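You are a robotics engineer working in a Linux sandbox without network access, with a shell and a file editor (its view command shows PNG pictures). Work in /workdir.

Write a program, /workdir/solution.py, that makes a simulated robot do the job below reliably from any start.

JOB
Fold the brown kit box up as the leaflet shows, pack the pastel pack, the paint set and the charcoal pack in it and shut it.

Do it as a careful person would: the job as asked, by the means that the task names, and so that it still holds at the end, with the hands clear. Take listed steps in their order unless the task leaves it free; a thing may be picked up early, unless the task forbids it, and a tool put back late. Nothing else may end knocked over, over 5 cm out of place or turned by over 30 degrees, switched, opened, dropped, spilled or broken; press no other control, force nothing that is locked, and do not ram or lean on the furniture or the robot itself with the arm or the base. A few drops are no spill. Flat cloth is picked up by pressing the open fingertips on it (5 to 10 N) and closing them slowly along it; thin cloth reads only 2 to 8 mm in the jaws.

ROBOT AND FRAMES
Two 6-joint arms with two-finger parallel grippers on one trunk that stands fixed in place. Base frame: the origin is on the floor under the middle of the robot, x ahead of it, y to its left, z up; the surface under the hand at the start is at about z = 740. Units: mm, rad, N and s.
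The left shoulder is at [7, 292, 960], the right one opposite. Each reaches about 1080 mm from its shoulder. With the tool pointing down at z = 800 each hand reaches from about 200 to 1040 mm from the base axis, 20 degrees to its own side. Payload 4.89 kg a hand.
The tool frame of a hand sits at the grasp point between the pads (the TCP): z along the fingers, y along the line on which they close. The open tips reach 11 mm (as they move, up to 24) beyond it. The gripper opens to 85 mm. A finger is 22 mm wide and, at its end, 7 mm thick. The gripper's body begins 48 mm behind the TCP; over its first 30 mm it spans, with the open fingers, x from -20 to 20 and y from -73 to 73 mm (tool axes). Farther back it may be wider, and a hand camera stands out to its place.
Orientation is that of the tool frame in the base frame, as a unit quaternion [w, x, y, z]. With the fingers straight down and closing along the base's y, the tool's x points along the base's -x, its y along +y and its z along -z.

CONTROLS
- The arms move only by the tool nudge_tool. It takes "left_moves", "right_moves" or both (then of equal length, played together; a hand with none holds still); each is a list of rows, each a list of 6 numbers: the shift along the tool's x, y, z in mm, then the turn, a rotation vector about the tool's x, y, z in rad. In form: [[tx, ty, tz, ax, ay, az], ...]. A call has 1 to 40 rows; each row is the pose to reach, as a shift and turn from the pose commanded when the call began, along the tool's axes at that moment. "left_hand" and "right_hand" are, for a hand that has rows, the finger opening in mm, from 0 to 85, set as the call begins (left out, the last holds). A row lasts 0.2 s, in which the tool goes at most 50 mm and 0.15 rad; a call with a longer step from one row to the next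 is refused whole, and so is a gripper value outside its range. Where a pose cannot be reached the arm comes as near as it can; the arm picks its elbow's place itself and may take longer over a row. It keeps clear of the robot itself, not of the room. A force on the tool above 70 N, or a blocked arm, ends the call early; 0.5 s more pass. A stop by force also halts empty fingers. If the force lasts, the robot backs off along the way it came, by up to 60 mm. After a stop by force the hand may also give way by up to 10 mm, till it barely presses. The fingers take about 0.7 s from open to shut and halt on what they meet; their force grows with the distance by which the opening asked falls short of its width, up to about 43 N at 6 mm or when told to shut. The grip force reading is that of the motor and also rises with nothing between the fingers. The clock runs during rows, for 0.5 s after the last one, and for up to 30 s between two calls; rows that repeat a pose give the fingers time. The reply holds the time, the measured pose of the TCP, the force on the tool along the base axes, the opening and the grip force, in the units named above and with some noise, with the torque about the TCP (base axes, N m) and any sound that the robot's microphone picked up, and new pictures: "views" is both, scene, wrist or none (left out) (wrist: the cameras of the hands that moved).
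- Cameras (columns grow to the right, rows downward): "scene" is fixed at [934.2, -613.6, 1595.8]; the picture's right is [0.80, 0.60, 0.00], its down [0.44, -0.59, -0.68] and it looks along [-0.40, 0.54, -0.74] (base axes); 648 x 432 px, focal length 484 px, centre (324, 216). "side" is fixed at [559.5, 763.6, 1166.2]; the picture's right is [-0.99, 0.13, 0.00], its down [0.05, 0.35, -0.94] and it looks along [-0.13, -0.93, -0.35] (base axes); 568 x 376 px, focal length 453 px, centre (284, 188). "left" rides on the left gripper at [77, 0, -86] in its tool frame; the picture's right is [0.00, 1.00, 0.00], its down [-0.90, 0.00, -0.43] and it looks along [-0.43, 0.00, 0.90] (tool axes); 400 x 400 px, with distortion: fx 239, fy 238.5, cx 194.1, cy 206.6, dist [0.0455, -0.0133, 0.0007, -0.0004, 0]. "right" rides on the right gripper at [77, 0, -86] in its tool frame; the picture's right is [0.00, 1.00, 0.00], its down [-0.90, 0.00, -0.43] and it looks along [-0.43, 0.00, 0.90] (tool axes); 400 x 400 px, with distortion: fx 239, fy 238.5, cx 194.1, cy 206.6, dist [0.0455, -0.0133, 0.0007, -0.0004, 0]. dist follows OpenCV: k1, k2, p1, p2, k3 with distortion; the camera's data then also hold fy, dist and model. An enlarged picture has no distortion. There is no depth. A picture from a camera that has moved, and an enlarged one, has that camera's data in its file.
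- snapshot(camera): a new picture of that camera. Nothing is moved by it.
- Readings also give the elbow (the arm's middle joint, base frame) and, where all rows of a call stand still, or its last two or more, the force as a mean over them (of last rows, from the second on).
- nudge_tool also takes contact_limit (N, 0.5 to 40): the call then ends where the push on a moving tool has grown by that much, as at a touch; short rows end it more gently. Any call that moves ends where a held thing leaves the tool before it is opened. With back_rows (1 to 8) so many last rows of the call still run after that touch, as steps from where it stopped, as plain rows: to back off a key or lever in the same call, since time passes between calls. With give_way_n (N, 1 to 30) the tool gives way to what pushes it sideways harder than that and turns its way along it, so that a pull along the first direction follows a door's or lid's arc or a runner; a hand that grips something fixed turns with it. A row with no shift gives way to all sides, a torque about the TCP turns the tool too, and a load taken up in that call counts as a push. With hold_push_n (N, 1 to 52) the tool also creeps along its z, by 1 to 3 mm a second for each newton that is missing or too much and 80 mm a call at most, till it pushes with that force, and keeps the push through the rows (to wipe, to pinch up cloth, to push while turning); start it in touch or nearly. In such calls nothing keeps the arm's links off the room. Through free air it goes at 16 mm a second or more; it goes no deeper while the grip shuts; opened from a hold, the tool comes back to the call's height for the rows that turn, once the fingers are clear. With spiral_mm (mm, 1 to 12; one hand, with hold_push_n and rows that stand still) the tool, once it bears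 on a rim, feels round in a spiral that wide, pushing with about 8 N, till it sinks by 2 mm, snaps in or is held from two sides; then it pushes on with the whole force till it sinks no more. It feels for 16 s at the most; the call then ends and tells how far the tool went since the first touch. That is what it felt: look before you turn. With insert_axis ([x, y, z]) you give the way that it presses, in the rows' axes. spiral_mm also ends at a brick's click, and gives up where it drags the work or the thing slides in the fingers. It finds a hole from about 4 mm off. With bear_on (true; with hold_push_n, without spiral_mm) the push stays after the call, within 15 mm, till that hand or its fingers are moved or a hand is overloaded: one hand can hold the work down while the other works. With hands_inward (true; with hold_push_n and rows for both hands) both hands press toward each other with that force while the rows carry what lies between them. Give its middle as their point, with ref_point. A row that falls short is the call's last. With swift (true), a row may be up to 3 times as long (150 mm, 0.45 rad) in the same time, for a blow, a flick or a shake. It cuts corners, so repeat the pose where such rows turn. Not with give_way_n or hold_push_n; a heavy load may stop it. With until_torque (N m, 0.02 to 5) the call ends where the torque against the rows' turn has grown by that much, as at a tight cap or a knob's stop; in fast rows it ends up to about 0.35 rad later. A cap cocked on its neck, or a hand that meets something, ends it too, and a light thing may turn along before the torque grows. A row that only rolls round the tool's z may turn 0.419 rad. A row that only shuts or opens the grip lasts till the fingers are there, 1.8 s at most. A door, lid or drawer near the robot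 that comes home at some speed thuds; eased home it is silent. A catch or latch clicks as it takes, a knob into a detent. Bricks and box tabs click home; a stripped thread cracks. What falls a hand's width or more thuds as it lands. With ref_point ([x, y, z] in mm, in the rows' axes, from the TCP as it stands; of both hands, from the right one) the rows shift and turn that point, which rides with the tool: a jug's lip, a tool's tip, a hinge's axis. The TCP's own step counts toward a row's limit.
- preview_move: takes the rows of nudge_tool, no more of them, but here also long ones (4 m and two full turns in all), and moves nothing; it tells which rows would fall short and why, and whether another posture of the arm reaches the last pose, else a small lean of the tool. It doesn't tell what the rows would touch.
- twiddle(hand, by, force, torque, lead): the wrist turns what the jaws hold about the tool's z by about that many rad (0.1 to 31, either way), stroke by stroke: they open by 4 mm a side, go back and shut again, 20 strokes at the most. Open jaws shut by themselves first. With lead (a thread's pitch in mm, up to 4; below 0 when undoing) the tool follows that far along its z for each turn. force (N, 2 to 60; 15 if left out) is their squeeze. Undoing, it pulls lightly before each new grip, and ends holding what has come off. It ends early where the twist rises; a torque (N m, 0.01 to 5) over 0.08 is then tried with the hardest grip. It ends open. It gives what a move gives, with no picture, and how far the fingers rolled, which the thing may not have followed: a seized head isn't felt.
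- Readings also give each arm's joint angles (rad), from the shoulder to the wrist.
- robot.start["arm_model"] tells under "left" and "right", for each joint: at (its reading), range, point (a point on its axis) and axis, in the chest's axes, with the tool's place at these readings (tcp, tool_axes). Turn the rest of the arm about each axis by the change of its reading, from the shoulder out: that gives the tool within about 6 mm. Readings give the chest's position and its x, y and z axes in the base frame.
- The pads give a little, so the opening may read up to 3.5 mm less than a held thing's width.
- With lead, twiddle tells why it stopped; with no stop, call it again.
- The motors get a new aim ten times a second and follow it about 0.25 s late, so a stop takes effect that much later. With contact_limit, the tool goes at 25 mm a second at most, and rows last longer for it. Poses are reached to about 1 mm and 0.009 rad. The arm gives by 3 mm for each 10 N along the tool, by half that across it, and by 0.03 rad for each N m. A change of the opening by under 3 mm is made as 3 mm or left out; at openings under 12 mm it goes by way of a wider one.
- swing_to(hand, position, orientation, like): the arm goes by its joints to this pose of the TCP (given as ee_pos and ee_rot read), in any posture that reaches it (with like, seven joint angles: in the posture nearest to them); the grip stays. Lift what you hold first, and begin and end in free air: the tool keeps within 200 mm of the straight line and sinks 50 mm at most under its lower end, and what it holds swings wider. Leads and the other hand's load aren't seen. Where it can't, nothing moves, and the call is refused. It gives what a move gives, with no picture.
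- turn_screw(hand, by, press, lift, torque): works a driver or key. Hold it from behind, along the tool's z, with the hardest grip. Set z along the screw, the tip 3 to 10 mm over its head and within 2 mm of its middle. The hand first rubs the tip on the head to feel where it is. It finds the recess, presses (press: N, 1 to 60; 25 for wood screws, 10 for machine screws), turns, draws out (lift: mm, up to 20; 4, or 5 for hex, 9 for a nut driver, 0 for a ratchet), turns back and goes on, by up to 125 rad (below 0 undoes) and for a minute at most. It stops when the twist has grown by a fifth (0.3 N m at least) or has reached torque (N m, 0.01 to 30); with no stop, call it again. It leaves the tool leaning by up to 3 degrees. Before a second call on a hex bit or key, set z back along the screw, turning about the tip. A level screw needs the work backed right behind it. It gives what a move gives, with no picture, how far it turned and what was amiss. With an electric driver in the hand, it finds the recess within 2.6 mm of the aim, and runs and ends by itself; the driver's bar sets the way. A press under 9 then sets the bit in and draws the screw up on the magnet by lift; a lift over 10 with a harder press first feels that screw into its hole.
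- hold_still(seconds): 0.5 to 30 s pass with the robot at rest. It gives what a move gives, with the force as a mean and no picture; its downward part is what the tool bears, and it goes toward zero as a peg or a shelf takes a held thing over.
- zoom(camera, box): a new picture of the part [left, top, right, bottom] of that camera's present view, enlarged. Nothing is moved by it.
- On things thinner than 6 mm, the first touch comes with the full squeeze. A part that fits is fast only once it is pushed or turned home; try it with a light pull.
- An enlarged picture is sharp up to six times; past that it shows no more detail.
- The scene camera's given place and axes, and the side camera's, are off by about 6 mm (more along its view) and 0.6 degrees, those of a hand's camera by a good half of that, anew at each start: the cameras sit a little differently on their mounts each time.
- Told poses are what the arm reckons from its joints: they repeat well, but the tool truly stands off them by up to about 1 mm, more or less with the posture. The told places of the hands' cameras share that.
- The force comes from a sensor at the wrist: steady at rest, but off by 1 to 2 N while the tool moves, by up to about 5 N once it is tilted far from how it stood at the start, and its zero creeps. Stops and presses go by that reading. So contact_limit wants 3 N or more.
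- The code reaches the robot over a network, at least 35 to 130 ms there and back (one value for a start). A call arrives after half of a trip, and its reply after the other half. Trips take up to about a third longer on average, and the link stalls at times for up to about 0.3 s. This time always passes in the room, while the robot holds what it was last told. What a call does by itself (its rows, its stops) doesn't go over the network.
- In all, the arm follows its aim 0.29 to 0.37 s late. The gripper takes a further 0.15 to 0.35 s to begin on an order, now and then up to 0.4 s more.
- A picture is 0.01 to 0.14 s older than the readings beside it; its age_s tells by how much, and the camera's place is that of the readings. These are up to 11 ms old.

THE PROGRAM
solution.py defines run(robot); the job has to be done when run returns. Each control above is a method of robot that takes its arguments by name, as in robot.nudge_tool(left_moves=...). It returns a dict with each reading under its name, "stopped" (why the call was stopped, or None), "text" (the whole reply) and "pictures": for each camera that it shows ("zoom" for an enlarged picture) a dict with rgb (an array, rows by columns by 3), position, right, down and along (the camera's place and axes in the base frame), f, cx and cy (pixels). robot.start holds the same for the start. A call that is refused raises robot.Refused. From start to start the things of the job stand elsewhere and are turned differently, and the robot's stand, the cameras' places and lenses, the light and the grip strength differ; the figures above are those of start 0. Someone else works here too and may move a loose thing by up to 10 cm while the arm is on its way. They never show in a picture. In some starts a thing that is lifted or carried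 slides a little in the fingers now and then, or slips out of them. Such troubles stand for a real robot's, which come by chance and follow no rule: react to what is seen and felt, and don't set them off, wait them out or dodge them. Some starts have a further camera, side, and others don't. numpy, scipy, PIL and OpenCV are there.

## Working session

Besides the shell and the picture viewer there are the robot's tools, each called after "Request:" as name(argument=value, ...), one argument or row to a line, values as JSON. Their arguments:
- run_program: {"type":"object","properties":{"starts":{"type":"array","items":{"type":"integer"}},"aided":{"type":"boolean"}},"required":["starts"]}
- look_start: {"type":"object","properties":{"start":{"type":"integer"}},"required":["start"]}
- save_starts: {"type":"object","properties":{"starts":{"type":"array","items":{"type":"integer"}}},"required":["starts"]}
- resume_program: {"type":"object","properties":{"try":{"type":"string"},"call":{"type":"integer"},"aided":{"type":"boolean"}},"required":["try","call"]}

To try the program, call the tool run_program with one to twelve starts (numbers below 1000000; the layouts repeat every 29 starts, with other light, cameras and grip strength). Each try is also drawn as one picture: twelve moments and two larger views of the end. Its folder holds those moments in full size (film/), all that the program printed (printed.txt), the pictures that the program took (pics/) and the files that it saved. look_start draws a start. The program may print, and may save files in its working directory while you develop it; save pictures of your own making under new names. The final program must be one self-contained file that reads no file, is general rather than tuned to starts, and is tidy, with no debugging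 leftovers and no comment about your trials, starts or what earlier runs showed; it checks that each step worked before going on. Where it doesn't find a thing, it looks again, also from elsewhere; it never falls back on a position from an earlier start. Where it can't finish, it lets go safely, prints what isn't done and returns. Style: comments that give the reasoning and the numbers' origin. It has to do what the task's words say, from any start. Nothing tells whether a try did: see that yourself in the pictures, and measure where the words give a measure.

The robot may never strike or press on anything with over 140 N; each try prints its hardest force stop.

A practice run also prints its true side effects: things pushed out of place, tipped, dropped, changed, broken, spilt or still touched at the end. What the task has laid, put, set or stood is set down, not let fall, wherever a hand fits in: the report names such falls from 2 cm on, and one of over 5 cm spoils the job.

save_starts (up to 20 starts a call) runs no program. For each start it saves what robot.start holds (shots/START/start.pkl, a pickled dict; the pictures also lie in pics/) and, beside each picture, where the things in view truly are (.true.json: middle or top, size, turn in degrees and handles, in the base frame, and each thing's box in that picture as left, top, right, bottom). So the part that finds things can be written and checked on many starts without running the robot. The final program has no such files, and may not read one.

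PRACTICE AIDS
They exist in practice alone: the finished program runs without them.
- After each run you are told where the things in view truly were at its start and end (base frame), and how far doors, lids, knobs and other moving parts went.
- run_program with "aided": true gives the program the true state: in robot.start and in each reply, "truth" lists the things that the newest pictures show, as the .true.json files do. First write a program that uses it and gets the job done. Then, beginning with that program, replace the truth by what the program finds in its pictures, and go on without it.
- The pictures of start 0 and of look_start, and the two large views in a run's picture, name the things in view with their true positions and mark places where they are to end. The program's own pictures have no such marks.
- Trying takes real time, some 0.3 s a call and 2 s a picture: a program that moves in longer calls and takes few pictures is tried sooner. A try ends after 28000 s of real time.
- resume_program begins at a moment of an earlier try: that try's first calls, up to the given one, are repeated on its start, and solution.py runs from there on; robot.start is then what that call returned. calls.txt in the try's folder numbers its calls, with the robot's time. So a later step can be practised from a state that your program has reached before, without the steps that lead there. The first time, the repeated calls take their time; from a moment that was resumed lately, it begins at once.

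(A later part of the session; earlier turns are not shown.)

```bash
cd /workdir && cat src/c_arm.py && sed -n 1,330p src/d_job.py
```

```text
# ------------------------------------------------------------------------------------ arms

DOWN = np.diag([-1.0, 1.0, -1.0])       # fingers straight down, camera toward the robot
CAMERA = np.array([77.0, 0.0, -86.0])   # the hand camera's place in the tool frame
FINGER = 11.0                           # half a finger's width


def tip_length(gap):
    """How far the fingertips reach beyond the TCP: they swing on links 57 mm long."""
    return np.sqrt(57.0 ** 2 - (gap / 2 - 6) ** 2) - 33.1


def attitude(facing, lean=(0, 0)):
    """The tool with its camera on the heading facing, and the wrist leaning by the level vector lean."""
    tilt = Rotation.from_rotvec(np.cross(UP, [*lean[:2], 0.0]), degrees=True).as_matrix()
    return tilt @ turn(UP, facing - 180) @ DOWN


def facing_and_lean(rot):
    """The inverse of attitude."""
    wrist = -rot[:, 2]
    lean = unit(wrist[:2]) * np.degrees(np.arccos(np.clip(wrist[2], -1, 1)))
    upright = (attitude(180, lean) @ DOWN).T @ rot
    return np.degrees(np.arctan2(upright[1, 0], upright[0, 0])), lean


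def turn_between(a, b):
    return Rotation.from_matrix(a.T @ b).as_rotvec()


class Arm:
    """One arm, moved by poses (position, rotation matrix) of its TCP in the base frame."""

    def __init__(self, robot, name):
        self.robot, self.name, self.reply = robot, name, robot.start
        self.aim = self.pose        # rows count from the commanded pose, so it is kept track of

    @property
    def pose(self):
        w, x, y, z = self.reply[f"{self.name}_ee_rot"]
        return np.array(self.reply[f"{self.name}_ee_pos"], float), Rotation.from_quat([x, y, z, w]).as_matrix()

    @property
    def force(self):
        return np.array(self.reply[f"{self.name}_wrist_force"], float)

    @property
    def gap(self):
        return self.reply[f"{self.name}_finger_gap"]

    def rows(self, poses):
        place, rot = self.aim
        return [np.r_[(p - place) @ rot, turn_between(rot, r)].tolist() for p, r in poses]

    def move(self, poses, step=40.0, gap=None, touch=None, spin=0.14, **options):
        """Go through the poses, by at most step mm and spin rad a row. True if it ended at a touch."""
        path = []
        for (p0, r0), (p1, r1) in zip([self.aim] + poses, poses):
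            twist = turn_between(r0, r1)
            n = int(max(np.linalg.norm(p1 - p0) / step, np.linalg.norm(twist) / spin) + 0.999) or 1
            path += [(p0 + (p1 - p0) * k / n, r0 @ Rotation.from_rotvec(twist * k / n).as_matrix())
                     for k in range(1, n + 1)]
        if touch is not None:
            options["contact_limit"] = touch
        if gap is not None:
            options[f"{self.name}_hand"] = float(gap)
        for first in range(0, len(path), 40):
            part = path[first:first + 40]
            self.reply = self.robot.nudge_tool(**{f"{self.name}_moves": self.rows(part)}, **options)
            why = self.reply["stopped"]
            self.aim = self.pose if why else part[-1]
            if why and touch is not None and "as much as was asked" in why:
                return True
            if why and "left the tool" not in why:
                raise Setback(f"the {self.name} arm was stopped")
            if why:
                return False
        return False

    def feel(self, poses, step=5.0, limit=5.0, **options):
        """A move through what should be free air."""
        if self.move(poses, step, touch=limit, **options):
            raise Setback(f"the {self.name} hand met something")

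    def grip(self, gap):
        self.move([self.aim] * 3, gap=gap)

    def wait(self, seconds):
        self.reply = self.robot.hold_still(seconds=seconds)

    def lift(self, height):
        """Rise straight up till the fingertips are at this height over the table."""
        place, rot = self.aim
        rise = TABLE + height + tip_length(0) - place[2]
        if rise > 1:
            self.move([(place + rise * UP, rot)], 25)
            self.aim = self.pose

    def can_follow(self, poses):
        return "fall short" not in self.robot.preview_move(**{f"{self.name}_moves": self.rows(poses)})["text"]

    def route(self, goal, height):
        """From here to above the goal, at this height at least, with roll and lean changing evenly."""
        (start, rot), (place, goal_rot) = self.aim, goal
        (facing, lean), (goal_facing, goal_lean) = facing_and_lean(rot), facing_and_lean(goal_rot)
        over, roll = np.r_[place[:2], max(place[2], TABLE + height + tip_length(0))], wrap(goal_facing - facing)
        return [(start + (over - start) * t, attitude(facing + roll * t, lean + (goal_lean - lean) * t))
                for t in np.linspace(0, 1, 3 + int(abs(roll) / 45))[1:]]

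    def unwind(self):
        """The wrist rolls 175 degrees to either side: from the middle, the short way round is the right one."""
        roll = SIGN[self.name] * np.degrees(self.reply[f"{self.name}_joint angles"][-1])     # the arms are mirrored
        if abs(roll) > 20:
            place, (facing, lean) = self.aim[0], facing_and_lean(self.aim[1])
            turned = [(place, attitude(facing - roll * t, lean)) for t in (0.5, 1, 1)]
            if self.can_follow(turned):
                self.move(turned)
                self.aim = self.pose

    def travel(self, ways, height, gap=None):
        """Go, at this height or above, to the first pose of the first way that the arm can follow.

        Returns the index of that way.
        """
        self.lift(height)
        for index in [0, *range(len(ways))]:
            way = ways[index]
            route = self.route(way[0], height)
            if self.can_follow(route + way):
                # The repeated rows let the arm, which follows 0.3 s late, catch up at the corner.
                self.move(route + route[-1:] + [way[0]] * 2, gap=gap)
                self.aim = self.pose
                if np.linalg.norm(self.aim[0] - way[0][0]) > 12:
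                    raise Setback(f"the {self.name} arm fell short")
                return index
            self.unwind()
        raise Setback(f"the {self.name} arm cannot get there")

# --------------------------------------------------------------------------------- the job

def patch(middle, angle, length, width):
    """The corners of a level rectangle."""
    return np.array([np.asarray(middle)[:2] + (a * length * heading(angle) + b * width * heading(angle + 90))[:2] / 2
                     for a, b in ((1, 1), (-1, 1), (-1, -1), (1, -1))])


def clearance(a, b):
    """The widest gap between two convex outlines, seen from above; below 0 where they overlap."""
    a, b = a[:, :2], b[:, :2]
    sides = np.vstack([a - np.roll(a, 1, 0), b - np.roll(b, 1, 0)])
    sides = sides[np.linalg.norm(sides, axis=1) > 1e-3]
    normals = unit(sides[:, ::-1] * [1, -1]).T
    return np.maximum((a @ normals).min(0) - (b @ normals).max(0), (b @ normals).min(0) - (a @ normals).max(0)).max()


def angles(hinge, low, high, step=3):
    return [{hinge: float(a)} for a in np.arange(low, high + 0.1, step)]


def roll_angles(total):
    """How a bend divides between the two creases of the 5 mm wall top: the outer one gives first."""
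    top = float(np.interp(total, [0, 100, 180], [0, 10, 88]))
    return {"top": top, "inner": total - top}


# With the tabs home, the front wall has squared the sides and the ears that it holds.
LOCKED = {**roll_angles(180), **dict.fromkeys(["front", "left side", "right side", "left front ear", "right front ear"], 90.0)}


class Job:
    def __init__(self, robot):
        self.robot = robot
        self.arms = {hand: Arm(robot, hand) for hand in HANDS}
        self.mounts = {hand: np.zeros(6) for hand in HANDS}
        self.whites = {}                # the table's colour in each hand's first, high picture
        self.box = Thing("box", box_panels(), CARD / 2, CARD)
        self.packs = [Pack("pastel pack", 95, 48, 18), Pack("paint set", 80, 52, 17), Pack("charcoal pack", 100, 32, 16)]
        self.loose = list(self.packs)   # those not yet in the box
        self.overviews = []             # pictures of the table around the blank
        self.height = 125.0             # of the fingertips in transit: the front wall unrolled stands 110
        self.holder = None              # (hand, spot) while a fingertip holds the card down
        self.parked = set()
        self.carrying = None            # (hand, pack)
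        self.grasp_offset = 0.0         # of the fingers from the carried pack's middle, along it
        self.peaks = {}                 # how far each crease was last bent

    # ---- places

    def pose(self, point, facing, lean=(0, 0), x=0.0, y=0.0, gap=0.0):
        """The TCP's pose that puts the point (x, y) of the fingertips' plane at a point of the box frame."""
        rot = turn(UP, self.box["yaw"]) @ attitude(facing, lean)
        return self.box.to_base(point) - rot @ [x, y, tip_length(gap)], rot

    def tip(self, hand, x=0.0):
        place, rot = self.arms[hand].pose
        return self.box.to_own(place + rot @ [x, 0, tip_length(0)])

    def travel(self, hand, ways, gap=None, height=None):
        self.parked.discard(hand)
        if self.holder and self.holder[0] == hand:
            self.holder = None
        return self.arms[hand].travel(ways, height or self.height, gap)

    def park(self, hand):
        """Stand the hand off on its own side, clear of the other arm's work."""
        if hand not in self.parked:
            s = SIGN[hand]
            place = np.array([430, self.box["y"] + 330 * s, TABLE + 280])
            self.travel(hand, [[(place + [dx, 0, 0], attitude(90 * s + 30 * s))] for dx in (0, 60)])
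            self.parked.add(hand)

    @property
    def front_hand(self):
        """The arms must not cross, so each end of the box goes to the arm toward which it is turned."""
        return "right" if sin(self.box["yaw"]) > 0 else "left"

    # ---- looking

    def picture(self, hand):
        view = View(hand, self.robot.snapshot(camera=hand)["pictures"][hand], self.whites.get(hand))
        self.whites[hand] = view.white
        view.mount(self.mounts[hand])
        return view

    def look(self, hand, target, distance=250, tilt=25, azimuth=None):
        """A picture of a point of the box frame, from that far, that tilted and (by default) the hand's side."""
        def eye_pose(azimuth):
            # The middle of what the fingers leave free lies 7.5 degrees off the tool's axis.
            rot = turn(UP, self.box["yaw"]) @ attitude(azimuth, (tilt - 7.5) * heading(azimuth))
            eye = self.box.to_base(target + distance * (sin(tilt) * heading(azimuth) + cos(tilt) * UP))
            return eye - rot @ CAMERA, rot
        azimuth = 90 * SIGN[hand] if azimuth is None else azimuth
        self.travel(hand, [[eye_pose(azimuth + d)] for d in (0, 20, -20, 45, -45)])
        return self.picture(hand)

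    def sweep_table(self):
        """Pictures of all the table in reach, from high above."""
        views = []
        for hand, s in SIGN.items():
            for x, y in ((380, 60), (560, 60), (560, 280), (380, 280)):
                self.travel(hand, [[(np.array([x, y * s, TABLE + 360.0]), attitude(f))] for f in (180, 120 * s)])
                views.append(self.picture(hand))
            self.park(hand)
        return views

    def calibration_views(self):
        """Six pictures from each hand: the first and the last are for the packs beside the blank.

        Opposite headings part a camera's offset from the blank's place, and unlike distances
        part its offset from its turn.
        """
        views = []
        for hand, s in SIGN.items():
            self.park(OTHER[hand])
            for target, distance, tilt, azimuth in (
                    ((0, 260 * s, 0), 450, 8, 90 * s), ((55, 0, 0), 330, 20, 90 * s), ((0, 60 * s, 0), 240, 25, 90 * s),
                    ((0, 0, 0), 300, 8, 180), ((55, 0, 0), 330, 10, -90 * s), ((0, 220 * s, 0), 430, 30, -90 * s)):
                views.append(self.look(hand, target, distance, tilt, azimuth))
        self.park("right")
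        return views

    def survey(self):
        """Find the blank, and use its known outline to find how each camera sits on its hand."""
        box = self.box
        views = [View(name, data) for name, data in self.robot.start["pictures"].items()]
        for _ in range(3):
            box.state.update(*search(box, views, (480, 0), 300, np.arange(-180, 180, 5.0)))
            views = self.calibration_views()
            box.state.update(*search(box, views, (box["x"], box["y"]), 130, box["yaw"] + np.arange(-30, 31, 2.0)))
            refine(box, views, POSE, spans=(10, 6))
            refine(box, views, POSE, self.mounts)
            if min(agreement(box, [view]) for i, view in enumerate(views) if 0 < i % 6 < 5) > 0.6:
                break
            self.mounts = {hand: np.zeros(6) for hand in HANDS}
            views = self.sweep_table()
        else:
            raise Unfinished("the kit box was not found")
        self.overviews = views
        for pack in self.packs:
            if not self.spot_pack(pack, views, (box["x"], box["y"]), 450):
                self.find_pack(pack)

    def read_box(self, views, scans=(), free=(), margin=2.0):
        """Fit the box to new pictures: try each list of guesses in scans, then fit the free hinges."""
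        box, before = self.box, dict(self.box.state)
        for moved in (False, True):
            if moved:       # someone may have shifted it by up to 100 mm
                box.state.update(before)
                for reach, turns in ((130, np.arange(-45, 46, 5.0)), (30, np.arange(-6, 7, 2.0))):
                    box.state.update(*search(box, views, (box["x"], box["y"]), reach, box["yaw"] + turns))
            refine(box, views, POSE, spans=(8, 4) if moved else (5,))
            for guesses in scans:
                scan(box, views, guesses, margin)
            refine(box, views, POSE + list(free), spans=(2 + margin, 3, 2))
            if agreement(box, views) > 0.6:
                break
        else:
            box.state.update(before)
            raise Setback("the box is not as expected")
        for pack in self.loose:
            self.spot_pack(pack, views)
        if self.holder and np.linalg.norm(self.tip(self.holder[0])[:2] - self.holder[1]) > 12:
            raise Setback("the box is not under the holding finger as planned")

    def spot_pack(self, pack, views, middle=None, reach=130):
        """Update a pack's pose if these pictures show it, at its last place or within reach of middle."""
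        before = dict(pack.state)
        walls = [o for o in self.box.outlines() if o[:, 2].min() < TABLE + 10 < o[:, 2].max() - 10]

        def fitted(pose):
            pack.state.update(pose)
            refine(pack, views, POSE, spans=(8, 4, 2))
            # The shaded foot of a wall can pass for a dark pack, but no pack lies across a wall.
            possible = all(clearance(pack.outlines()[0], wall) > -6 for wall in walls)
            # Glare spoils single pictures, so the best one counts.
            return possible * max(agreement(pack, [view]) for view in views), dict(pack.state)

        if not middle:
            # Where something still lies at the last place, it is the pack in glare, or only just shifted.
            top = pack.to_base([[(a * pack.length, b * pack.width, pack.level) for a in (-0.4, -0.2, 0, 0.2, 0.4)]
                                for b in (-0.3, 0, 0.3)])
            if max(view.read(view.free - view.table - view.likeness["box"], view.pixels(top)).mean() for view in views) > 0.4:
                reach = 50
        score, pose = (0, None) if middle else fitted(before)
        found = score >= 0.45
        if not found:
            guesses = search(pack, views, middle or (before["x"], before["y"]), reach, np.arange(0, 180, 10.0), 4)
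            score, pose = max(map(fitted, guesses), key=lambda fit: fit[0])
            found = score >= 0.55
        pack.state.update(pose if found else before)
        return found

    def find_pack(self, pack):
        """Look for a pack from near, from other sides (it may shine), and then all over the table.

        A new place counts once a second picture bears it out. Returns the hand on the pack's side.
        """
        for _ in range(3):
            for distance, tilt, aside in ((280, 25, 0), (260, 3, 0), (300, 35, 45), (300, 35, -45), (420, 20, 180)):
                if pack["x"]:
                    place = self.box.to_own([pack["x"], pack["y"], TABLE])
                    hand = "left" if place[1] > 0 else "right"
                    try:
                        self.park(OTHER[hand])
                        view = self.look(hand, place, distance, tilt, (90 + aside) * SIGN[hand])
                    except Setback:
                        continue
                    if self.spot_pack(pack, [view]) and np.linalg.norm(pack.to_own(self.box.to_base(place))) < 15:
                        return hand
            self.spot_pack(pack, self.sweep_table(), (480, 0), 520)
        raise Unfinished(f"the {pack.name} was not found")

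    # ---- trying and trying again

    def achieve(self, what, look, done, act, hold=None, tries=8):
        """Look, and act till done() holds."""
        for attempt in range(tries + 1):
            try:
                if hold:
                    self.hold(*hold)
                look()
                if done():
                    return
                if attempt < tries:
                    act()
            except Setback as setback:
                print(f"{what}: {setback}")
                self.recover()
        raise Unfinished(what)

    def recover(self):
        """Take the hands off the work and find the box again, from both sides."""
        for _ in range(2):
            try:
                self.hands_off()
                views = []
                for hand, s in SIGN.items():
                    views.append(self.look(hand, (30, 40 * s, 30), 400, 20))
                    self.park(hand)
                return self.read_box(views)
            except Setback:
                pass

    def hands_off(self):
        if self.carrying:
            self.put_aside(*self.carrying)
        # The holder leaves last, so that the other hand cannot take the card along.
        for hand in sorted(HANDS, key=lambda hand: bool(self.holder) and self.holder[0] == hand):
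            arm = self.arms[hand]
            if 1.5 < arm.gap < 12:
                arm.grip(arm.gap + 20)
            self.park(hand)

    # ---- folding

    def hold(self, hand, spot, leans, push=25, level=CARD, facing=None):
        """Hold the card down with a closed fingertip, the wrist leaning out of the other's way."""
        if self.holder == (hand, spot):
            return
        self.park(OTHER[hand])
        arm, facing = self.arms[hand], facing or 90 * SIGN[hand]
        ways = [[self.pose((*spot, level + z), facing, lean) for z in (60, 8)] for lean in leans]
        place, rot = ways[self.travel(hand, ways, gap=0)][1]
        arm.feel([(place, rot)])
        arm.move([(place, rot)] * 8, hold_push_n=push, bear_on=True, insert_axis=(-UP @ rot).tolist())
        arm.aim = arm.pose[0] - 0.3 * push * UP, rot        # the arm gives 0.3 mm for each newton
        self.holder = hand, spot
        if arm.force[2] < push / 2 or self.tip(hand)[2] < level - 6:
            raise Setback("the finger does not bear on the card")

    def fold(self, hand, crease, out, length, start, peak, dwell, facing=None, radius=38):
        """Fold a panel that leaves the point crease on the heading out from the angle start to peak.

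        A finger cannot get under a flat panel. It stands on the table, pushes against the cut
        edge and rises: the rubber (friction about 1.2) takes the edge along. From 40 degrees on
        it slides down the panel's back to the given radius and pushes it over.
        """
        arm, outward, facing = self.arms[hand], heading(out), out if facing is None else facing
        x = -FINGER if facing == out else FINGER
        crease = np.array([*crease, 0.0])
        floor, bite, twist = 0.0, 2.0, 0

        def tip(distance, z):
            # Leaning 2 degrees inward puts the edge of the tip that meets the card lowest.
            return self.pose(crease + distance * outward + z * UP, facing + twist, -2 * outward, x)

        def arc(a, off=0.0, low=0.0):
            if a <= 90:
                push = np.interp(a, [35, 55], [bite, -CARD / 2])
                return tip(length * cos(a) - push + off, floor - low + length * sin(a) - (length - radius) * ramp(a, 40, 90))
            z = radius * sin(a) + CARD / 2 * (1 - cos(a)) + 1.2 * ramp(a, 150, 180)
            return tip(radius * cos(a) + CARD / 2 * sin(a), floor + z)

        start = 0.0 if start < 4 else min(start, 90)
        if start < 40:
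            self.make_room([self.box.to_base(np.c_[patch(crease + (length + 18) * outward, out, 26, 26), [0] * 4])])
        ways, twists = [], (0, 6, -6, 12, -12)      # a slight twist gets the wrist off its roll limit
        for twist in twists:
            ways.append([tip(length * cos(start) + 8, length * sin(start) + 25)] + [arc(a) for a in (start, 90, peak)])
        twist = twists[self.travel(hand, ways, gap=0)]
        if start >= 40:
            arm.feel([arc(start, 8)])
        else:
            edge, level = length * cos(start), length * sin(start) - 3
            arm.feel([tip(edge + 6, max(level, 5))] * 3)
            idle = arm.force
            if not start:
                touched = arm.move([tip(edge + 6, -6)], 2, touch=4)
                floor = self.tip(hand, x)[2]
                if not touched or abs(floor) > 3:
                    raise Setback("the finger did not land on the table")
                level = floor - 0.6
            arm.move([tip(edge + 6, level), tip(edge + 4, level)] + [tip(edge - bite, level)] * 3, 2)
            # 6 N on the edge is twice what lifting takes; the table's friction comes on top.
            while bite < 7.5:
                force = arm.force - idle
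                if force @ turn(UP, self.box["yaw"]) @ outward > 6 + max(force[2], 0):
                    break
                bite += 0.8
                arm.move([tip(edge - bite, level)] * 3)
            if not start:       # squashing the tip on the table seats the edge higher on the rubber
                arm.move([tip(edge - bite, floor - z) for z in (3, 6, 6, 3, 0)])
        low = 3 * bool(start)
        arm.move([arc(a, low=low * ramp(a, 90, 60)) for a in np.arange(start, min(peak, 60), 3)]
                 + [arc(a) for a in np.arange(max(start, 60), peak, 5)] + [arc(peak)] * 2)
        arm.wait(dwell)
        arm.move([arc(a) for a in np.arange(peak, 0.55 * peak - 15, -8)] + [arc(min(0.55 * peak - 15, 90), 6)])
```

```bash
cd /workdir && sed -n 331,815p src/d_job.py
```

```text
    def unfold(self, hand, crease, out, length, start, goal):
        """Push a panel that was folded too far back from the inside; half of that push stays."""
        arm, outward, z = self.arms[hand], heading(out), 0.55 * length
        least = start - 2 * (start - goal) - 3

        def tip(distance, z):
            return self.pose(np.array([*crease, z]) + distance * outward, out, x=FINGER)

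        inside = min(length * cos(start), 0) - 7
        end = z / np.tan(np.radians(least)) if least < 90 else length * cos(least)
        self.travel(hand, [[tip(inside, length + 15), tip(end, z)]], gap=0)
        arm.feel([tip(inside, z)])
        arm.move([tip(end - CARD / 2, z)], 3)
        arm.wait(5)
        arm.move([tip(inside, z)], 4)

    def next_peak(self, hinge, first, goal):
        """A crease keeps about 0.6 of any further bend. One that stayed low had slipped off the finger."""
        now = self.box[hinge]
        if hinge not in self.peaks:
            self.peaks[hinge] = first
        elif now > goal - 25:
            self.peaks[hinge] = min(self.peaks[hinge] + (goal - now) / 0.6, 178)
        return self.peaks[hinge]

    def set_panel(self, hand, hinge, crease, length, window, first, dwell, look, hold, **how):
        """Fold a panel till it rests within a window of angles."""
        out, goal = self.box.panels[hinge][2], np.mean(window)

        def act():
            if self.box[hinge] > goal:
                self.unfold(hand, crease, out, length, self.box[hinge], goal)
            else:
                self.fold(hand, crease, out, length, self.box[hinge], self.next_peak(hinge, first, goal), dwell, **how)
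            self.box.state[hinge] = goal

        self.achieve(f"folding the {hinge}", look, lambda: window[0] <= self.box[hinge] <= window[1], act, hold)

    def look_at(self, hand, target, *hinges, free=()):
        """A look for achieve that measures these hinges, each anywhere from flat to 150 degrees."""
        return lambda: self.read_box([self.look(hand, target)], [angles(h, 0, 150) for h in hinges], hinges + free)

    def side_hold(self, hand):
        return OTHER[hand], (0, -35 * SIGN[hand]), [(0, -22 * SIGN[hand])]

    def raise_side(self, hand):
        """Just short of upright: past 90 degrees the ears would dig into the floor as they swing."""
        s, side = SIGN[hand], f"{hand} side"
        self.set_panel(hand, side, (0, SIDE_V * s), SIDE_LEN, (78, 88), 144, 15,
                       self.look_at(hand, (0, 65 * s, 25), side), self.side_hold(hand))

    def turn_ears(self, hand):
        s, side = SIGN[hand], f"{hand} side"
        ears = {-1: f"{hand} front ear", 1: f"{hand} back ear"}
        for e, ear in ears.items():
            self.achieve(f"folding the {ear}", self.look_at(hand, (0, 65 * s, 25), ear, free=(side,)),
                         lambda: self.box[ear] > 76, lambda: self.turn_ear(hand, e, ear), self.side_hold(hand))
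        if self.box[side] < 85:
            self.square_side(hand)

    def turn_ear(self, hand, e, ear):
        """Sweep an ear round, low down, where pushing it hardly bends the side that it hangs on."""
        arm, s = self.arms[hand], SIGN[hand]
        corners = np.array([(a * FINGER, b * y, -z) for y, z in ((6, 0), (13, 6)) for a in (1, -1) for b in (1, -1)])

        def sweep(a, off=0.0, up=0.0):
            along, behind = np.array([e * cos(a), -s * sin(a), 0]), np.array([e * sin(a), s * cos(a), 0])
            facing = 90 * s - e * s * np.interp(a, [0, 45, 135, 180], [0, 40, -40, 0])
            # The wrist leans away from the ear, so that only the tip touches it.
            lean = ease * np.array([np.interp(a, [0, 90, 180], [14, 10, 14]), 13]) * behind[:2]
            tips = corners @ attitude(facing, lean).T
            # The ear's lower edge rises as it passes the middle, since the side leans outward.
            z = 5 + up + np.interp(a, [0, 60, 100, 135, 160], [0, 7, 8, 2, 0]) - tips[:, 2].min()
            point = [e * EAR_U, s * 87, z] + 44 * along + (CARD / 2 + off - (tips @ behind).min()) * behind
            return self.pose(point, facing, lean)

        start, peak = max(self.box[ear] - 10, 0), self.next_peak(ear, 146, 86)
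        ways, eases = [], (1.0, 0.7, 0.45)      # less lean, where the arm is cramped
        for ease in eases:
            ways.append([sweep(start, 16, 55), sweep(start, 16)] + [sweep(a) for a in np.linspace(start, peak, 7)])
        ease = eases[self.travel(hand, ways, gap=0)]
        arm.feel([sweep(start, 16)])
        self.box.state[ear] = 86.0
        arm.feel([sweep(a) for a in np.linspace(start, peak, 26)], 40, 10)
        arm.wait(6)
        arm.move([sweep(a) for a in np.arange(peak, 59, -8)])

    def square_side(self, hand):
        """Turning the ears lets the side sag; pushed upright, it keeps half of the way."""
        arm, s = self.arms[hand], SIGN[hand]
        above, beside, upright = (self.pose((0, v * s, z), 90 * s, (0, 8 * s), -FINGER)
                                  for v, z in ((104, 70), (104, 32), (SIDE_V + 0.3, 32)))
        self.travel(hand, [[above, beside, upright]], gap=0)
        arm.move([beside, beside, upright], 4, touch=4)
        arm.wait(5)
        arm.move([beside], 5)
        self.box.state[f"{hand} side"] = (self.box[f"{hand} side"] + 90) / 2

    def close_front(self):
        """Front wall up, inner wall rolled over the ears, tabs clicked into the floor."""
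        box, hand = self.box, self.front_hand
        hold = OTHER[hand], (25, 0), [(25, 0)], 28

        def look():
            # The states in which the wall can rest: let go unlatched, it falls back to 52 degrees or less.
            flat = [{"front": 0.0, **roll_angles(t)} for t in range(0, 131, 10)]
            raised = [{"front": f, **roll_angles(t)} for f in range(6, 67, 6) for t in range(80, 141, 10)]
            views = [self.look(hand, (-85, 45 * SIGN[hand], 25))]
            self.read_box(views, [flat + raised + [LOCKED]], ("front", "inner"), 3.5)

        def rolled():
            return box["top"] + box["inner"]

        def act():
            if box["front"] > 30 and rolled() > 70:
                self.roll_in(hand)
            elif rolled() > 70:
                # The creased inner wall makes a blunt edge, by which the front wall is lifted.
                self.fold(hand, (FRONT_U, 0), 180, 58.4, box["front"], 84, 8, facing=0, radius=54)
                box.state["front"] = 42.0
            else:
                # The inner wall is creased while it lies flat: in the air there is nothing to bend it against.
                self.fold(hand, (INNER_U + 0.9, 0), 180, WALL, rolled(), 178, 4, facing=0)
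                box.state.update(roll_angles(100))

        self.achieve("locking the front wall", look, lambda: box["front"] > 80, act, hold, tries=12)
        box.state.update(LOCKED)

    def roll_in(self, hand):
        """One finger stands the front wall up, the other rolls the inner wall down behind it."""
        box, arm, s = self.box, self.arms[hand], SIGN[hand]

        def jaws(u, z, gap, lean):
            """The outer finger's tip at (u, z), the wrist leaning toward the robot."""
            return self.pose((u, 45 * s, z), 90 * s, (-lean, s * aside * lean / 25), y=-s * gap / 2, gap=gap)

        def behind_wall(a, off=0.0, up=0.0):
            """The outer finger 7 mm over the corner of the wall at angle a."""
            u, _, z = [FRONT_U, 0, CARD / 2] + 55 * rising(180 - a) - (2 + off) * rising(25) + (up - 7) * rising(115)
            return jaws(u, z, 76, 25)

        start, face = min(box["front"], 75), FRONT_U - 1.8
        ways, asides = [], (5, -4, -12)         # near its own shoulder the wrist has to lean away from it
        for aside in asides:
            ways.append([behind_wall(start, 9, 45), behind_wall(start, 9), jaws(face, 20, 6, 0)])
        aside = asides[self.travel(hand, ways, gap=76)]
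        arm.feel([behind_wall(start, 9)])
        arm.feel([behind_wall(a) for a in np.linspace(start, 81, 8)], 4, 10)
        # The wall must not pass upright, or it would push the ears under the inner wall. So the
        # outer finger stays in place: the hand shifts first and closes after, step by step.
        for gap in (64, 54, 44, 36):
            arm.move([jaws(face - 2.5, 46, gap, 25)], 4)
            arm.grip(gap)
        arm.feel([jaws(face, 44, 36, 12), jaws(face, 42, 36, 0)], 4, 14, spin=0.04)
        # The inner finger keeps to a circle of about 34 mm around the wall's top.
        for gap, z in ((30, 34), (24, 27), (18, 23), (12, 21), (6, 20)):
            arm.feel([jaws(face, z, gap, 0)], 3, 15)
            arm.grip(gap)
        self.click_tabs(OTHER[hand])
        arm.grip(20)
        box.state.update(LOCKED)
        self.arms[OTHER[hand]].lift(self.height)
        arm.lift(self.height)
        self.park(OTHER[hand])

    def click_tabs(self, hand):
        """Press on the wall's top, over a tab, till both click (at about 30 N; the robot stops at 70)."""
        arm, s = self.arms[hand], SIGN[hand]

        def over(z):
            return self.pose((FRONT_U + 2.2, 45 * s, z), 90 * s, (0, 10 * s))

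        self.travel(hand, [[over(75), over(45)]], gap=0, height=90)
        arm.feel([over(66)])
        for z in range(58, 36, -2):
            arm.move([over(z)] * 2)
            if "click" in arm.reply["text"] or arm.force[2] > 50:
                break

    # ---- the lid

    def pinch_front(self, hand):
        """Take hold of the locked front wall, which is 6.3 mm thick."""
        arm, s = self.arms[hand], SIGN[hand]
        place, rot = self.pose((FRONT_U + 2.4, 35 * s, 24), 90 * s, (0, 25 * s))
        self.park(OTHER[hand])
        self.travel(hand, [[(place - 50 * rot[:, 2], rot), (place, rot)]], gap=30)
        arm.feel([(place, rot)])
        arm.grip(2)
        if not 4 < arm.gap < 9:
            raise Setback("the front wall is not between the fingers")

    def let_go(self, hand, gap):
        arm = self.arms[hand]
        arm.grip(gap)
        place, rot = arm.aim
        arm.move([(place - 50 * rot[:, 2], rot)], 15)

    def draw_back(self):
        """Draw the box 40 mm into the room that the front wall left, to make way for a hand at the flap."""
        box, hand = self.box, self.front_hand
        goal = box.to_base((-40, 0, 0))

        def to_go():
            return float(np.clip(-box.to_own(goal)[0], 0, 40))

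        def act():
            shift = -to_go() * heading(box["yaw"])
            self.make_room(list(box.outlines() + shift))
            self.pinch_front(hand)
            place, rot = self.arms[hand].aim
            self.arms[hand].feel([(place + shift, rot)], 5, 8)
            box.state.update(x=box["x"] + shift[0], y=box["y"] + shift[1])
            self.let_go(hand, 30)

        self.park(OTHER[hand])
        self.achieve("drawing the box back", self.look_at(hand, (40, 50 * SIGN[hand], 25)), lambda: to_go() < 10, act)

    def crease_lid(self):
        """Flap and wings are creased while the lid still lies on the table, which backs it."""
        hand = OTHER[self.front_hand]
        s = SIGN[hand]
        # The flap has to stay well short of square: its springing out is what holds the lid shut.
        self.set_panel(hand, "flap", (FLAP_U, 0), FLAP_LEN, (50, 85), 115, 2, self.look_at(hand, (200, 50 * s, 15), "flap"),
                       (OTHER[hand], (142, 0), [(0, -35 * s)]), facing=180, radius=34)
        # Wings short of square would land on the side walls; past 103 degrees, on the packs.
        for hand in (hand, OTHER[hand]):
            s, wing = SIGN[hand], f"{hand} wing"
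            self.set_panel(hand, wing, (185, WING_V * s), WING_LEN, (92, 101), 165, 6,
                           self.look_at(hand, (170, 65 * s, 20), wing, free=("flap",)),
                           (OTHER[hand], (180, -35 * s), [(0, -22 * s)]), radius=34)

    def lid_corner(self, back, lid, v):
        """The flap's crease, with the back wall and the lid at these angles."""
        return [BACK_U, v, CARD / 2] + WALL * rising(back) + LID_LEN * rising(back + lid)

    def look_at_lid(self):
        views = []
        for hand, s in SIGN.items():
            self.park(OTHER[hand])
            views.append(self.look(hand, (50, 40 * s, 50), 370, 28))
        self.park("right")
        coarse = [{"back": b, "lid": a} for b in range(0, 95, 6) for a in range(0, 97, 6) if a < b + 25]
        self.read_box(views, [coarse, angles("flap", 0, 110, 5)], ("back", "lid", "flap"), 5.0)

    def raise_lid(self):
        """Pull the lid up by its flap till the back wall is upright; it settles at about 40 degrees."""
        hand = OTHER[self.front_hand]
        box, arm, s = self.box, self.arms[hand], SIGN[hand]

        def by_flap(back, lid):
            lean = np.clip(back + lid - 30, 0, 35)
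            return self.pose(self.lid_corner(back, lid, 35 * s) + 22 * rising(90 + lean), 90 * s, (-lean, 0))

        def swing(low, high):
            # With the lid 20 degrees ahead, pulling on it turns the back wall and does not just stretch the two.
            return [by_flap(b, np.interp(b, [0, 15], [8, 20])) for b in np.linspace(low, high, 16)]

        def act():
            self.pinch_front(OTHER[hand])
            place, rot = by_flap(box["back"], box["lid"])
            self.travel(hand, [[(place - 50 * rot[:, 2], rot), (place, rot), by_flap(88, 20)]], gap=70)
            arm.feel([(place, rot)])
            arm.grip(0)
            if not 0.8 < arm.gap < 4:
                raise Setback("the flap is not between the fingers")
            self.height = 245.0         # lid and flap upright stand 221
            arm.move(swing(box["back"], 88), 8)
            arm.wait(15)
            arm.move(swing(88, 35), 10)
            self.let_go(hand, 60)
            self.let_go(OTHER[hand], 30)
            box.state.update(back=39.0, lid=11.0, flap=48.0)
            self.hands_off()

        self.hands_off()
        self.achieve("raising the lid", self.look_at_lid, lambda: box["back"] > 25, act)

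    def shut(self):
        box = self.box
        self.achieve("shutting the lid", self.look_at_lid,
                     lambda: box["back"] > 80 and box["back"] + box["lid"] > 174, self.tuck_lid)

    def tuck_lid(self):
        """One hand holds the box by pressing on its front wall; the other brings the lid over and guides the flap in."""
        box, hand = self.box, self.front_hand
        arm, s = self.arms[hand], SIGN[hand]
        v, aside = 15 * s, 12 * s
        hinge = np.array([BACK_U, v, WALL + CARD / 2])

        def behind_lid(back, lid, off=0.0, below=20.0):
            point = self.lid_corner(back, lid, v) - below * rising(max(back + lid, 90)) + [CARD / 2 + off, 0, 0]
            return self.pose(point, 180, (0, aside), FINGER)

        def on_flap(angle, radius, lean):
            return self.pose(hinge + radius * rising(angle), 180, (lean, aside), -FINGER)

        def on_lid(z):
            return self.pose((-44, v, z), 180, (0, aside / 2), -FINGER)

        # The fingertip covers the outer 4 mm of the wall's top, and leaves the inner 2 mm to the flap.
        self.hold(OTHER[hand], (FRONT_U + 3.2 - FINGER, -68 * s), [(-6, -a * s) for a in (25, 15)], 20, RIM, 180)
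        path = [(box["back"], box["lid"])]
        path += [(b, a) for b, a in ((63, 14), (77, 16), (86, 22), (90, 28)) if b + a > sum(path[0]) + 5]
        self.travel(hand, [[behind_lid(*path[0], 35, -50), behind_lid(*path[0], 35), on_flap(178, 117, -10)]], gap=0)
        arm.feel([behind_lid(*path[0], 35)], 8)
        arm.feel([behind_lid(*p) for p in path], 8, 10)

        # Over the corner onto the flap, which is then bent inward while it is drawn down. The last
        # radius keeps the finger, and the flap's tip with it, 7 mm inside the front wall.
        arm.feel([behind_lid(*path[-1], 0, -4)], 6, 12)
        arm.feel([on_flap(*p) for p in ((125, 141, 22), (140, 134, 5), (152, 124, -5), (162, 118, -10),
                                        (170, 117, -10), (178, 117.5, -10))], 6, 14)
        place, rot = arm.aim
        away = heading(box["yaw"] + 180)
        arm.move([(place + 15 * away + 3 * UP, rot), (place + 20 * away + 70 * UP, rot), on_lid(125)], 12)
        arm.move([on_lid(RIM - 5)], 3, touch=18)
        arm.wait(20)
        arm.move([on_lid(100)], 5)
        box.state.update(back=90.0, lid=90.0, flap=90.0)
        self.hands_off()

    # ---- the packs

    def make_room(self, outlines):
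        """Put aside each pack that lies on the card or within these outlines."""
        def in_the_way(pack):
            return min(clearance(pack.outlines()[0], o) for o in outlines + list(self.box.outlines())) < 4

        if any(map(in_the_way, self.loose)):
            self.hands_off()
            for pack in filter(in_the_way, self.loose):
                self.put_aside(self.pick_up(pack), pack)
            raise Setback("a pack had to be moved aside")

    def pick_up(self, pack):
        """Grip a pack across its width, by its upper 10 mm, and lift it over the walls' height."""
        box, hand = self.box, self.find_pack(pack)
        arm, closed = self.arms[hand], pack.width - 2.5
        neighbours = [other for other in self.loose if other is not pack]

        def grasp(flip, along, up=0.0):
            point = box.to_own(pack.to_base((along, 0, pack.height + CARD / 2 - 10 + up)))
            return self.pose(point, pack["yaw"] + flip - box["yaw"], gap=closed)

        def room(choice):
            # Each finger is 13 mm thick, 6 mm above its tip.
            fingers = patch(pack.to_base((choice[1], 0, 0)), pack["yaw"], 2 * FINGER, choice[0] + 26)
            return min([clearance(fingers, other.outlines()[0]) for other in neighbours] + [3])

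        # A hard shadow beside a dark pack can shift its fit by 9 mm, so the jaws open wide if they can.
        opening, along = max(((pack.width + slack, along) for slack in (28, 18, 10) for along in (0, 12, -12, 24, -24)), key=room)
        lid = box.to_base((150, 0, 0))      # the camera stands out 100 mm: keep it away from the lid
        flips = sorted((0, 180), key=lambda f: heading(pack["yaw"] + f) @ (lid - pack.to_base((0, 0, 0))))
        flip = flips[self.travel(hand, [[grasp(f, along, 70), grasp(f, along)] for f in flips], opening, 125)]
        before = pack.to_base((40, 0, 0))
        self.spot_pack(pack, [self.picture(hand)])
        if np.linalg.norm(pack.to_base((40, 0, 0)) - before) > 12:
            raise Setback(f"the {pack.name} has been moved")
        arm.feel([grasp(flip, along, 25), grasp(flip, along)], 5, 4)
        arm.grip(closed)        # 2.5 mm under its width gives 10 to 20 N, enough for 100 g
        if not closed + 0.7 < arm.gap < pack.width + 3:
            arm.grip(opening)
            raise Setback(f"the {pack.name} is not between the fingers")
        self.carrying = hand, pack
        self.grasp_offset = along * (1 if flip == 0 else -1)
        arm.lift(85)
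        return hand

    def check_grip(self, hand, pack):
        """Make sure that the pack is still held, and see from its near end whether it has slid."""
        arm = self.arms[hand]
        place, rot = arm.pose
        middle = place + rot @ [-self.grasp_offset, 0, tip_length(arm.gap) - 10]
        pack.state.update(x=middle[0], y=middle[1], yaw=facing_and_lean(rot)[0])
        if arm.gap < pack.width - 1.8:
            self.carrying = None
            raise Setback(f"the {pack.name} slipped out of the fingers")
        held, views = copy.deepcopy(pack), [self.picture(hand)]
        held.level = middle[2] - TABLE
        refine(held, views, POSE, spans=(24, 8, 3))
        if agreement(held, views) > 0.35:
            self.grasp_offset = float((place - held.to_base((0, 0, 0))) @ rot[:, 0])

    def over(self, pack, u, v, z, facing=180):
        """The carrying hand's pose that has the pack's middle at (u, v) and its underside at z."""
        return self.pose((u, v, z + pack.height - 10), facing, x=-self.grasp_offset, gap=pack.width - 2.5)

    def set_down(self, hand, pack, u, v, z, facing=180):
        """Lower the pack till it touches or is at z, and let it go."""
        arm = self.arms[hand]
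        arm.move([self.over(pack, u, v, z, facing)], 2, touch=3)
        arm.move([arm.pose] * 3, gap=pack.width + 3)
        self.carrying = None
        place = self.box.to_base((u, v, 0))
        pack.state.update(x=place[0], y=place[1], yaw=self.box["yaw"] + facing)
        arm.lift(85)

    def is_bare(self, pack, u, v):
        """Whether the first pictures show nothing but table, or this pack, around a point of the box frame."""
        grid = self.box.to_base([[(u + a, v + b, 0) for a in np.linspace(-60, 60, 9)] for b in np.linspace(-40, 40, 7)])
        bare = np.max([view.read(view.table + view.likeness[pack.name], view.pixels(grid)) for view in self.overviews], axis=0)
        return bare.mean() > 0.95

    def put_aside(self, hand, pack):
        """Lay the pack on the nearest piece of bare table that no folding needs."""
        box, arm = self.box, self.arms[hand]
        here = box.to_own(arm.pose[0])

        def is_free(u, v):
            outline = patch(box.to_base((u, v, 0)), box["yaw"], pack.length + 20, pack.width + 20)
            return self.is_bare(pack, u, v) and all(clearance(outline, other.outlines()[0]) > 25
                                                    for other in self.loose if other is not pack)

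        # A finger folding a side or a wing reaches out to v = 172. The table begins 230 mm from the
        # robot, and the leaflet stands behind the blank.
        spots = [(u, v * SIGN[hand]) for u in range(-160, 241, 20) for v in range(215, 376, 20)]
        spots = [spot for spot in spots if 310 < box.to_base((*spot, 0))[0] < 570]
        spots.sort(key=lambda spot: (not is_free(*spot), np.linalg.norm(here[:2] - spot)))
        ways = [(u, v, f) for u, v in spots[:4] + spots[4:44:4] for f in (180, 0)]
        u, v, facing = ways[self.travel(hand, [[self.over(pack, *w[:2], z, w[2]) for z in (30, 0)] for w in ways], height=85)]
        self.check_grip(hand, pack)
        arm.feel([self.over(pack, u, v, 6, facing)])
        self.set_down(hand, pack, u, v, -4, facing)

    def stow(self, pack, v, z):
        """Put a pack in the box, lengthwise from front to back, its middle at v."""
        box = self.box

        def place():
            return box.to_own(pack.outlines()[0])

        def look():
            hand = "left" if box.to_own([pack["x"], pack["y"], TABLE])[1] > 0 else "right"
            self.park(OTHER[hand])
            views = [self.look(hand, (0, 20 * SIGN[hand], 20), 340, 10)]
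            self.read_box(views, free=("back", "lid"))

        def done():
            u, v, _ = place().T
            return u.min() > -56 and u.max() < 62 and np.abs(v).max() < 75

        def act():
            hand = self.pick_up(pack)
            arm, s = self.arms[hand], SIGN[hand]
            u0, v0, _ = box.to_own(arm.pose[0])
            # Round the front of the lid, not over it: a low carry makes for a short fall.
            if abs(v0) > SIDE_V:
                if u0 > 20 and abs(v0) < 190:
                    arm.move([(box.to_base((u0, 190 * s, arm.aim[0][2] - TABLE)), arm.aim[1])], 20)
                self.travel(hand, [[self.over(pack, 2, 190 * s, 76)]], height=85)
            self.travel(hand, [[self.over(pack, 2, 0.85 * v, h) for h in (70, z)]], height=85)
            self.check_grip(hand, pack)
            arm.feel([self.over(pack, 2, 0.85 * v, 24)], 4, 4)
            arm.move([self.over(pack, 2, v, 22)], 3)
            self.set_down(hand, pack, 2, v, z)

        self.achieve(f"packing the {pack.name}", look, done, act)
        self.loose.remove(pack)

    def pack_all(self):
        """Side by side, 132 mm of packs in the 170 mm floor, clear of where the wings come down.

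        The hand does not fit any lower than 8 mm over the floor: the fingers flare out 38 mm above
        their tips, against the side walls, and the last gap is too narrow for them.
        """
        pastel, paint, charcoal = self.packs
        self.stow(pastel, 69 - pastel.width / 2, CARD + 8)
        self.stow(paint, -69 + paint.width / 2, CARD + 8)
        inner = [self.box.to_own(p.outlines()[0])[:, 1] for p in (pastel, paint)]
        self.stow(charcoal, (inner[0].min() + inner[1].max()) / 2, CARD + 8)

    def steps(self):
        """The job in order, as (what it does, function, arguments)."""
        return ([("finding the blank and the packs", self.survey, ())]
                + [(f"raising the {hand} side", self.raise_side, (hand,)) for hand in HANDS]
                + [(f"turning in the {hand} ears", self.turn_ears, (hand,)) for hand in reversed(HANDS)]
                + [("locking the front wall", self.close_front, ()),
                   ("making room for the lid", self.draw_back, ()),
                   ("folding the flap and the wings", self.crease_lid, ()),
                   ("raising the lid", self.raise_lid, ()),
                   ("packing", self.pack_all, ()),
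                   ("shutting the lid", self.shut, ())])
```

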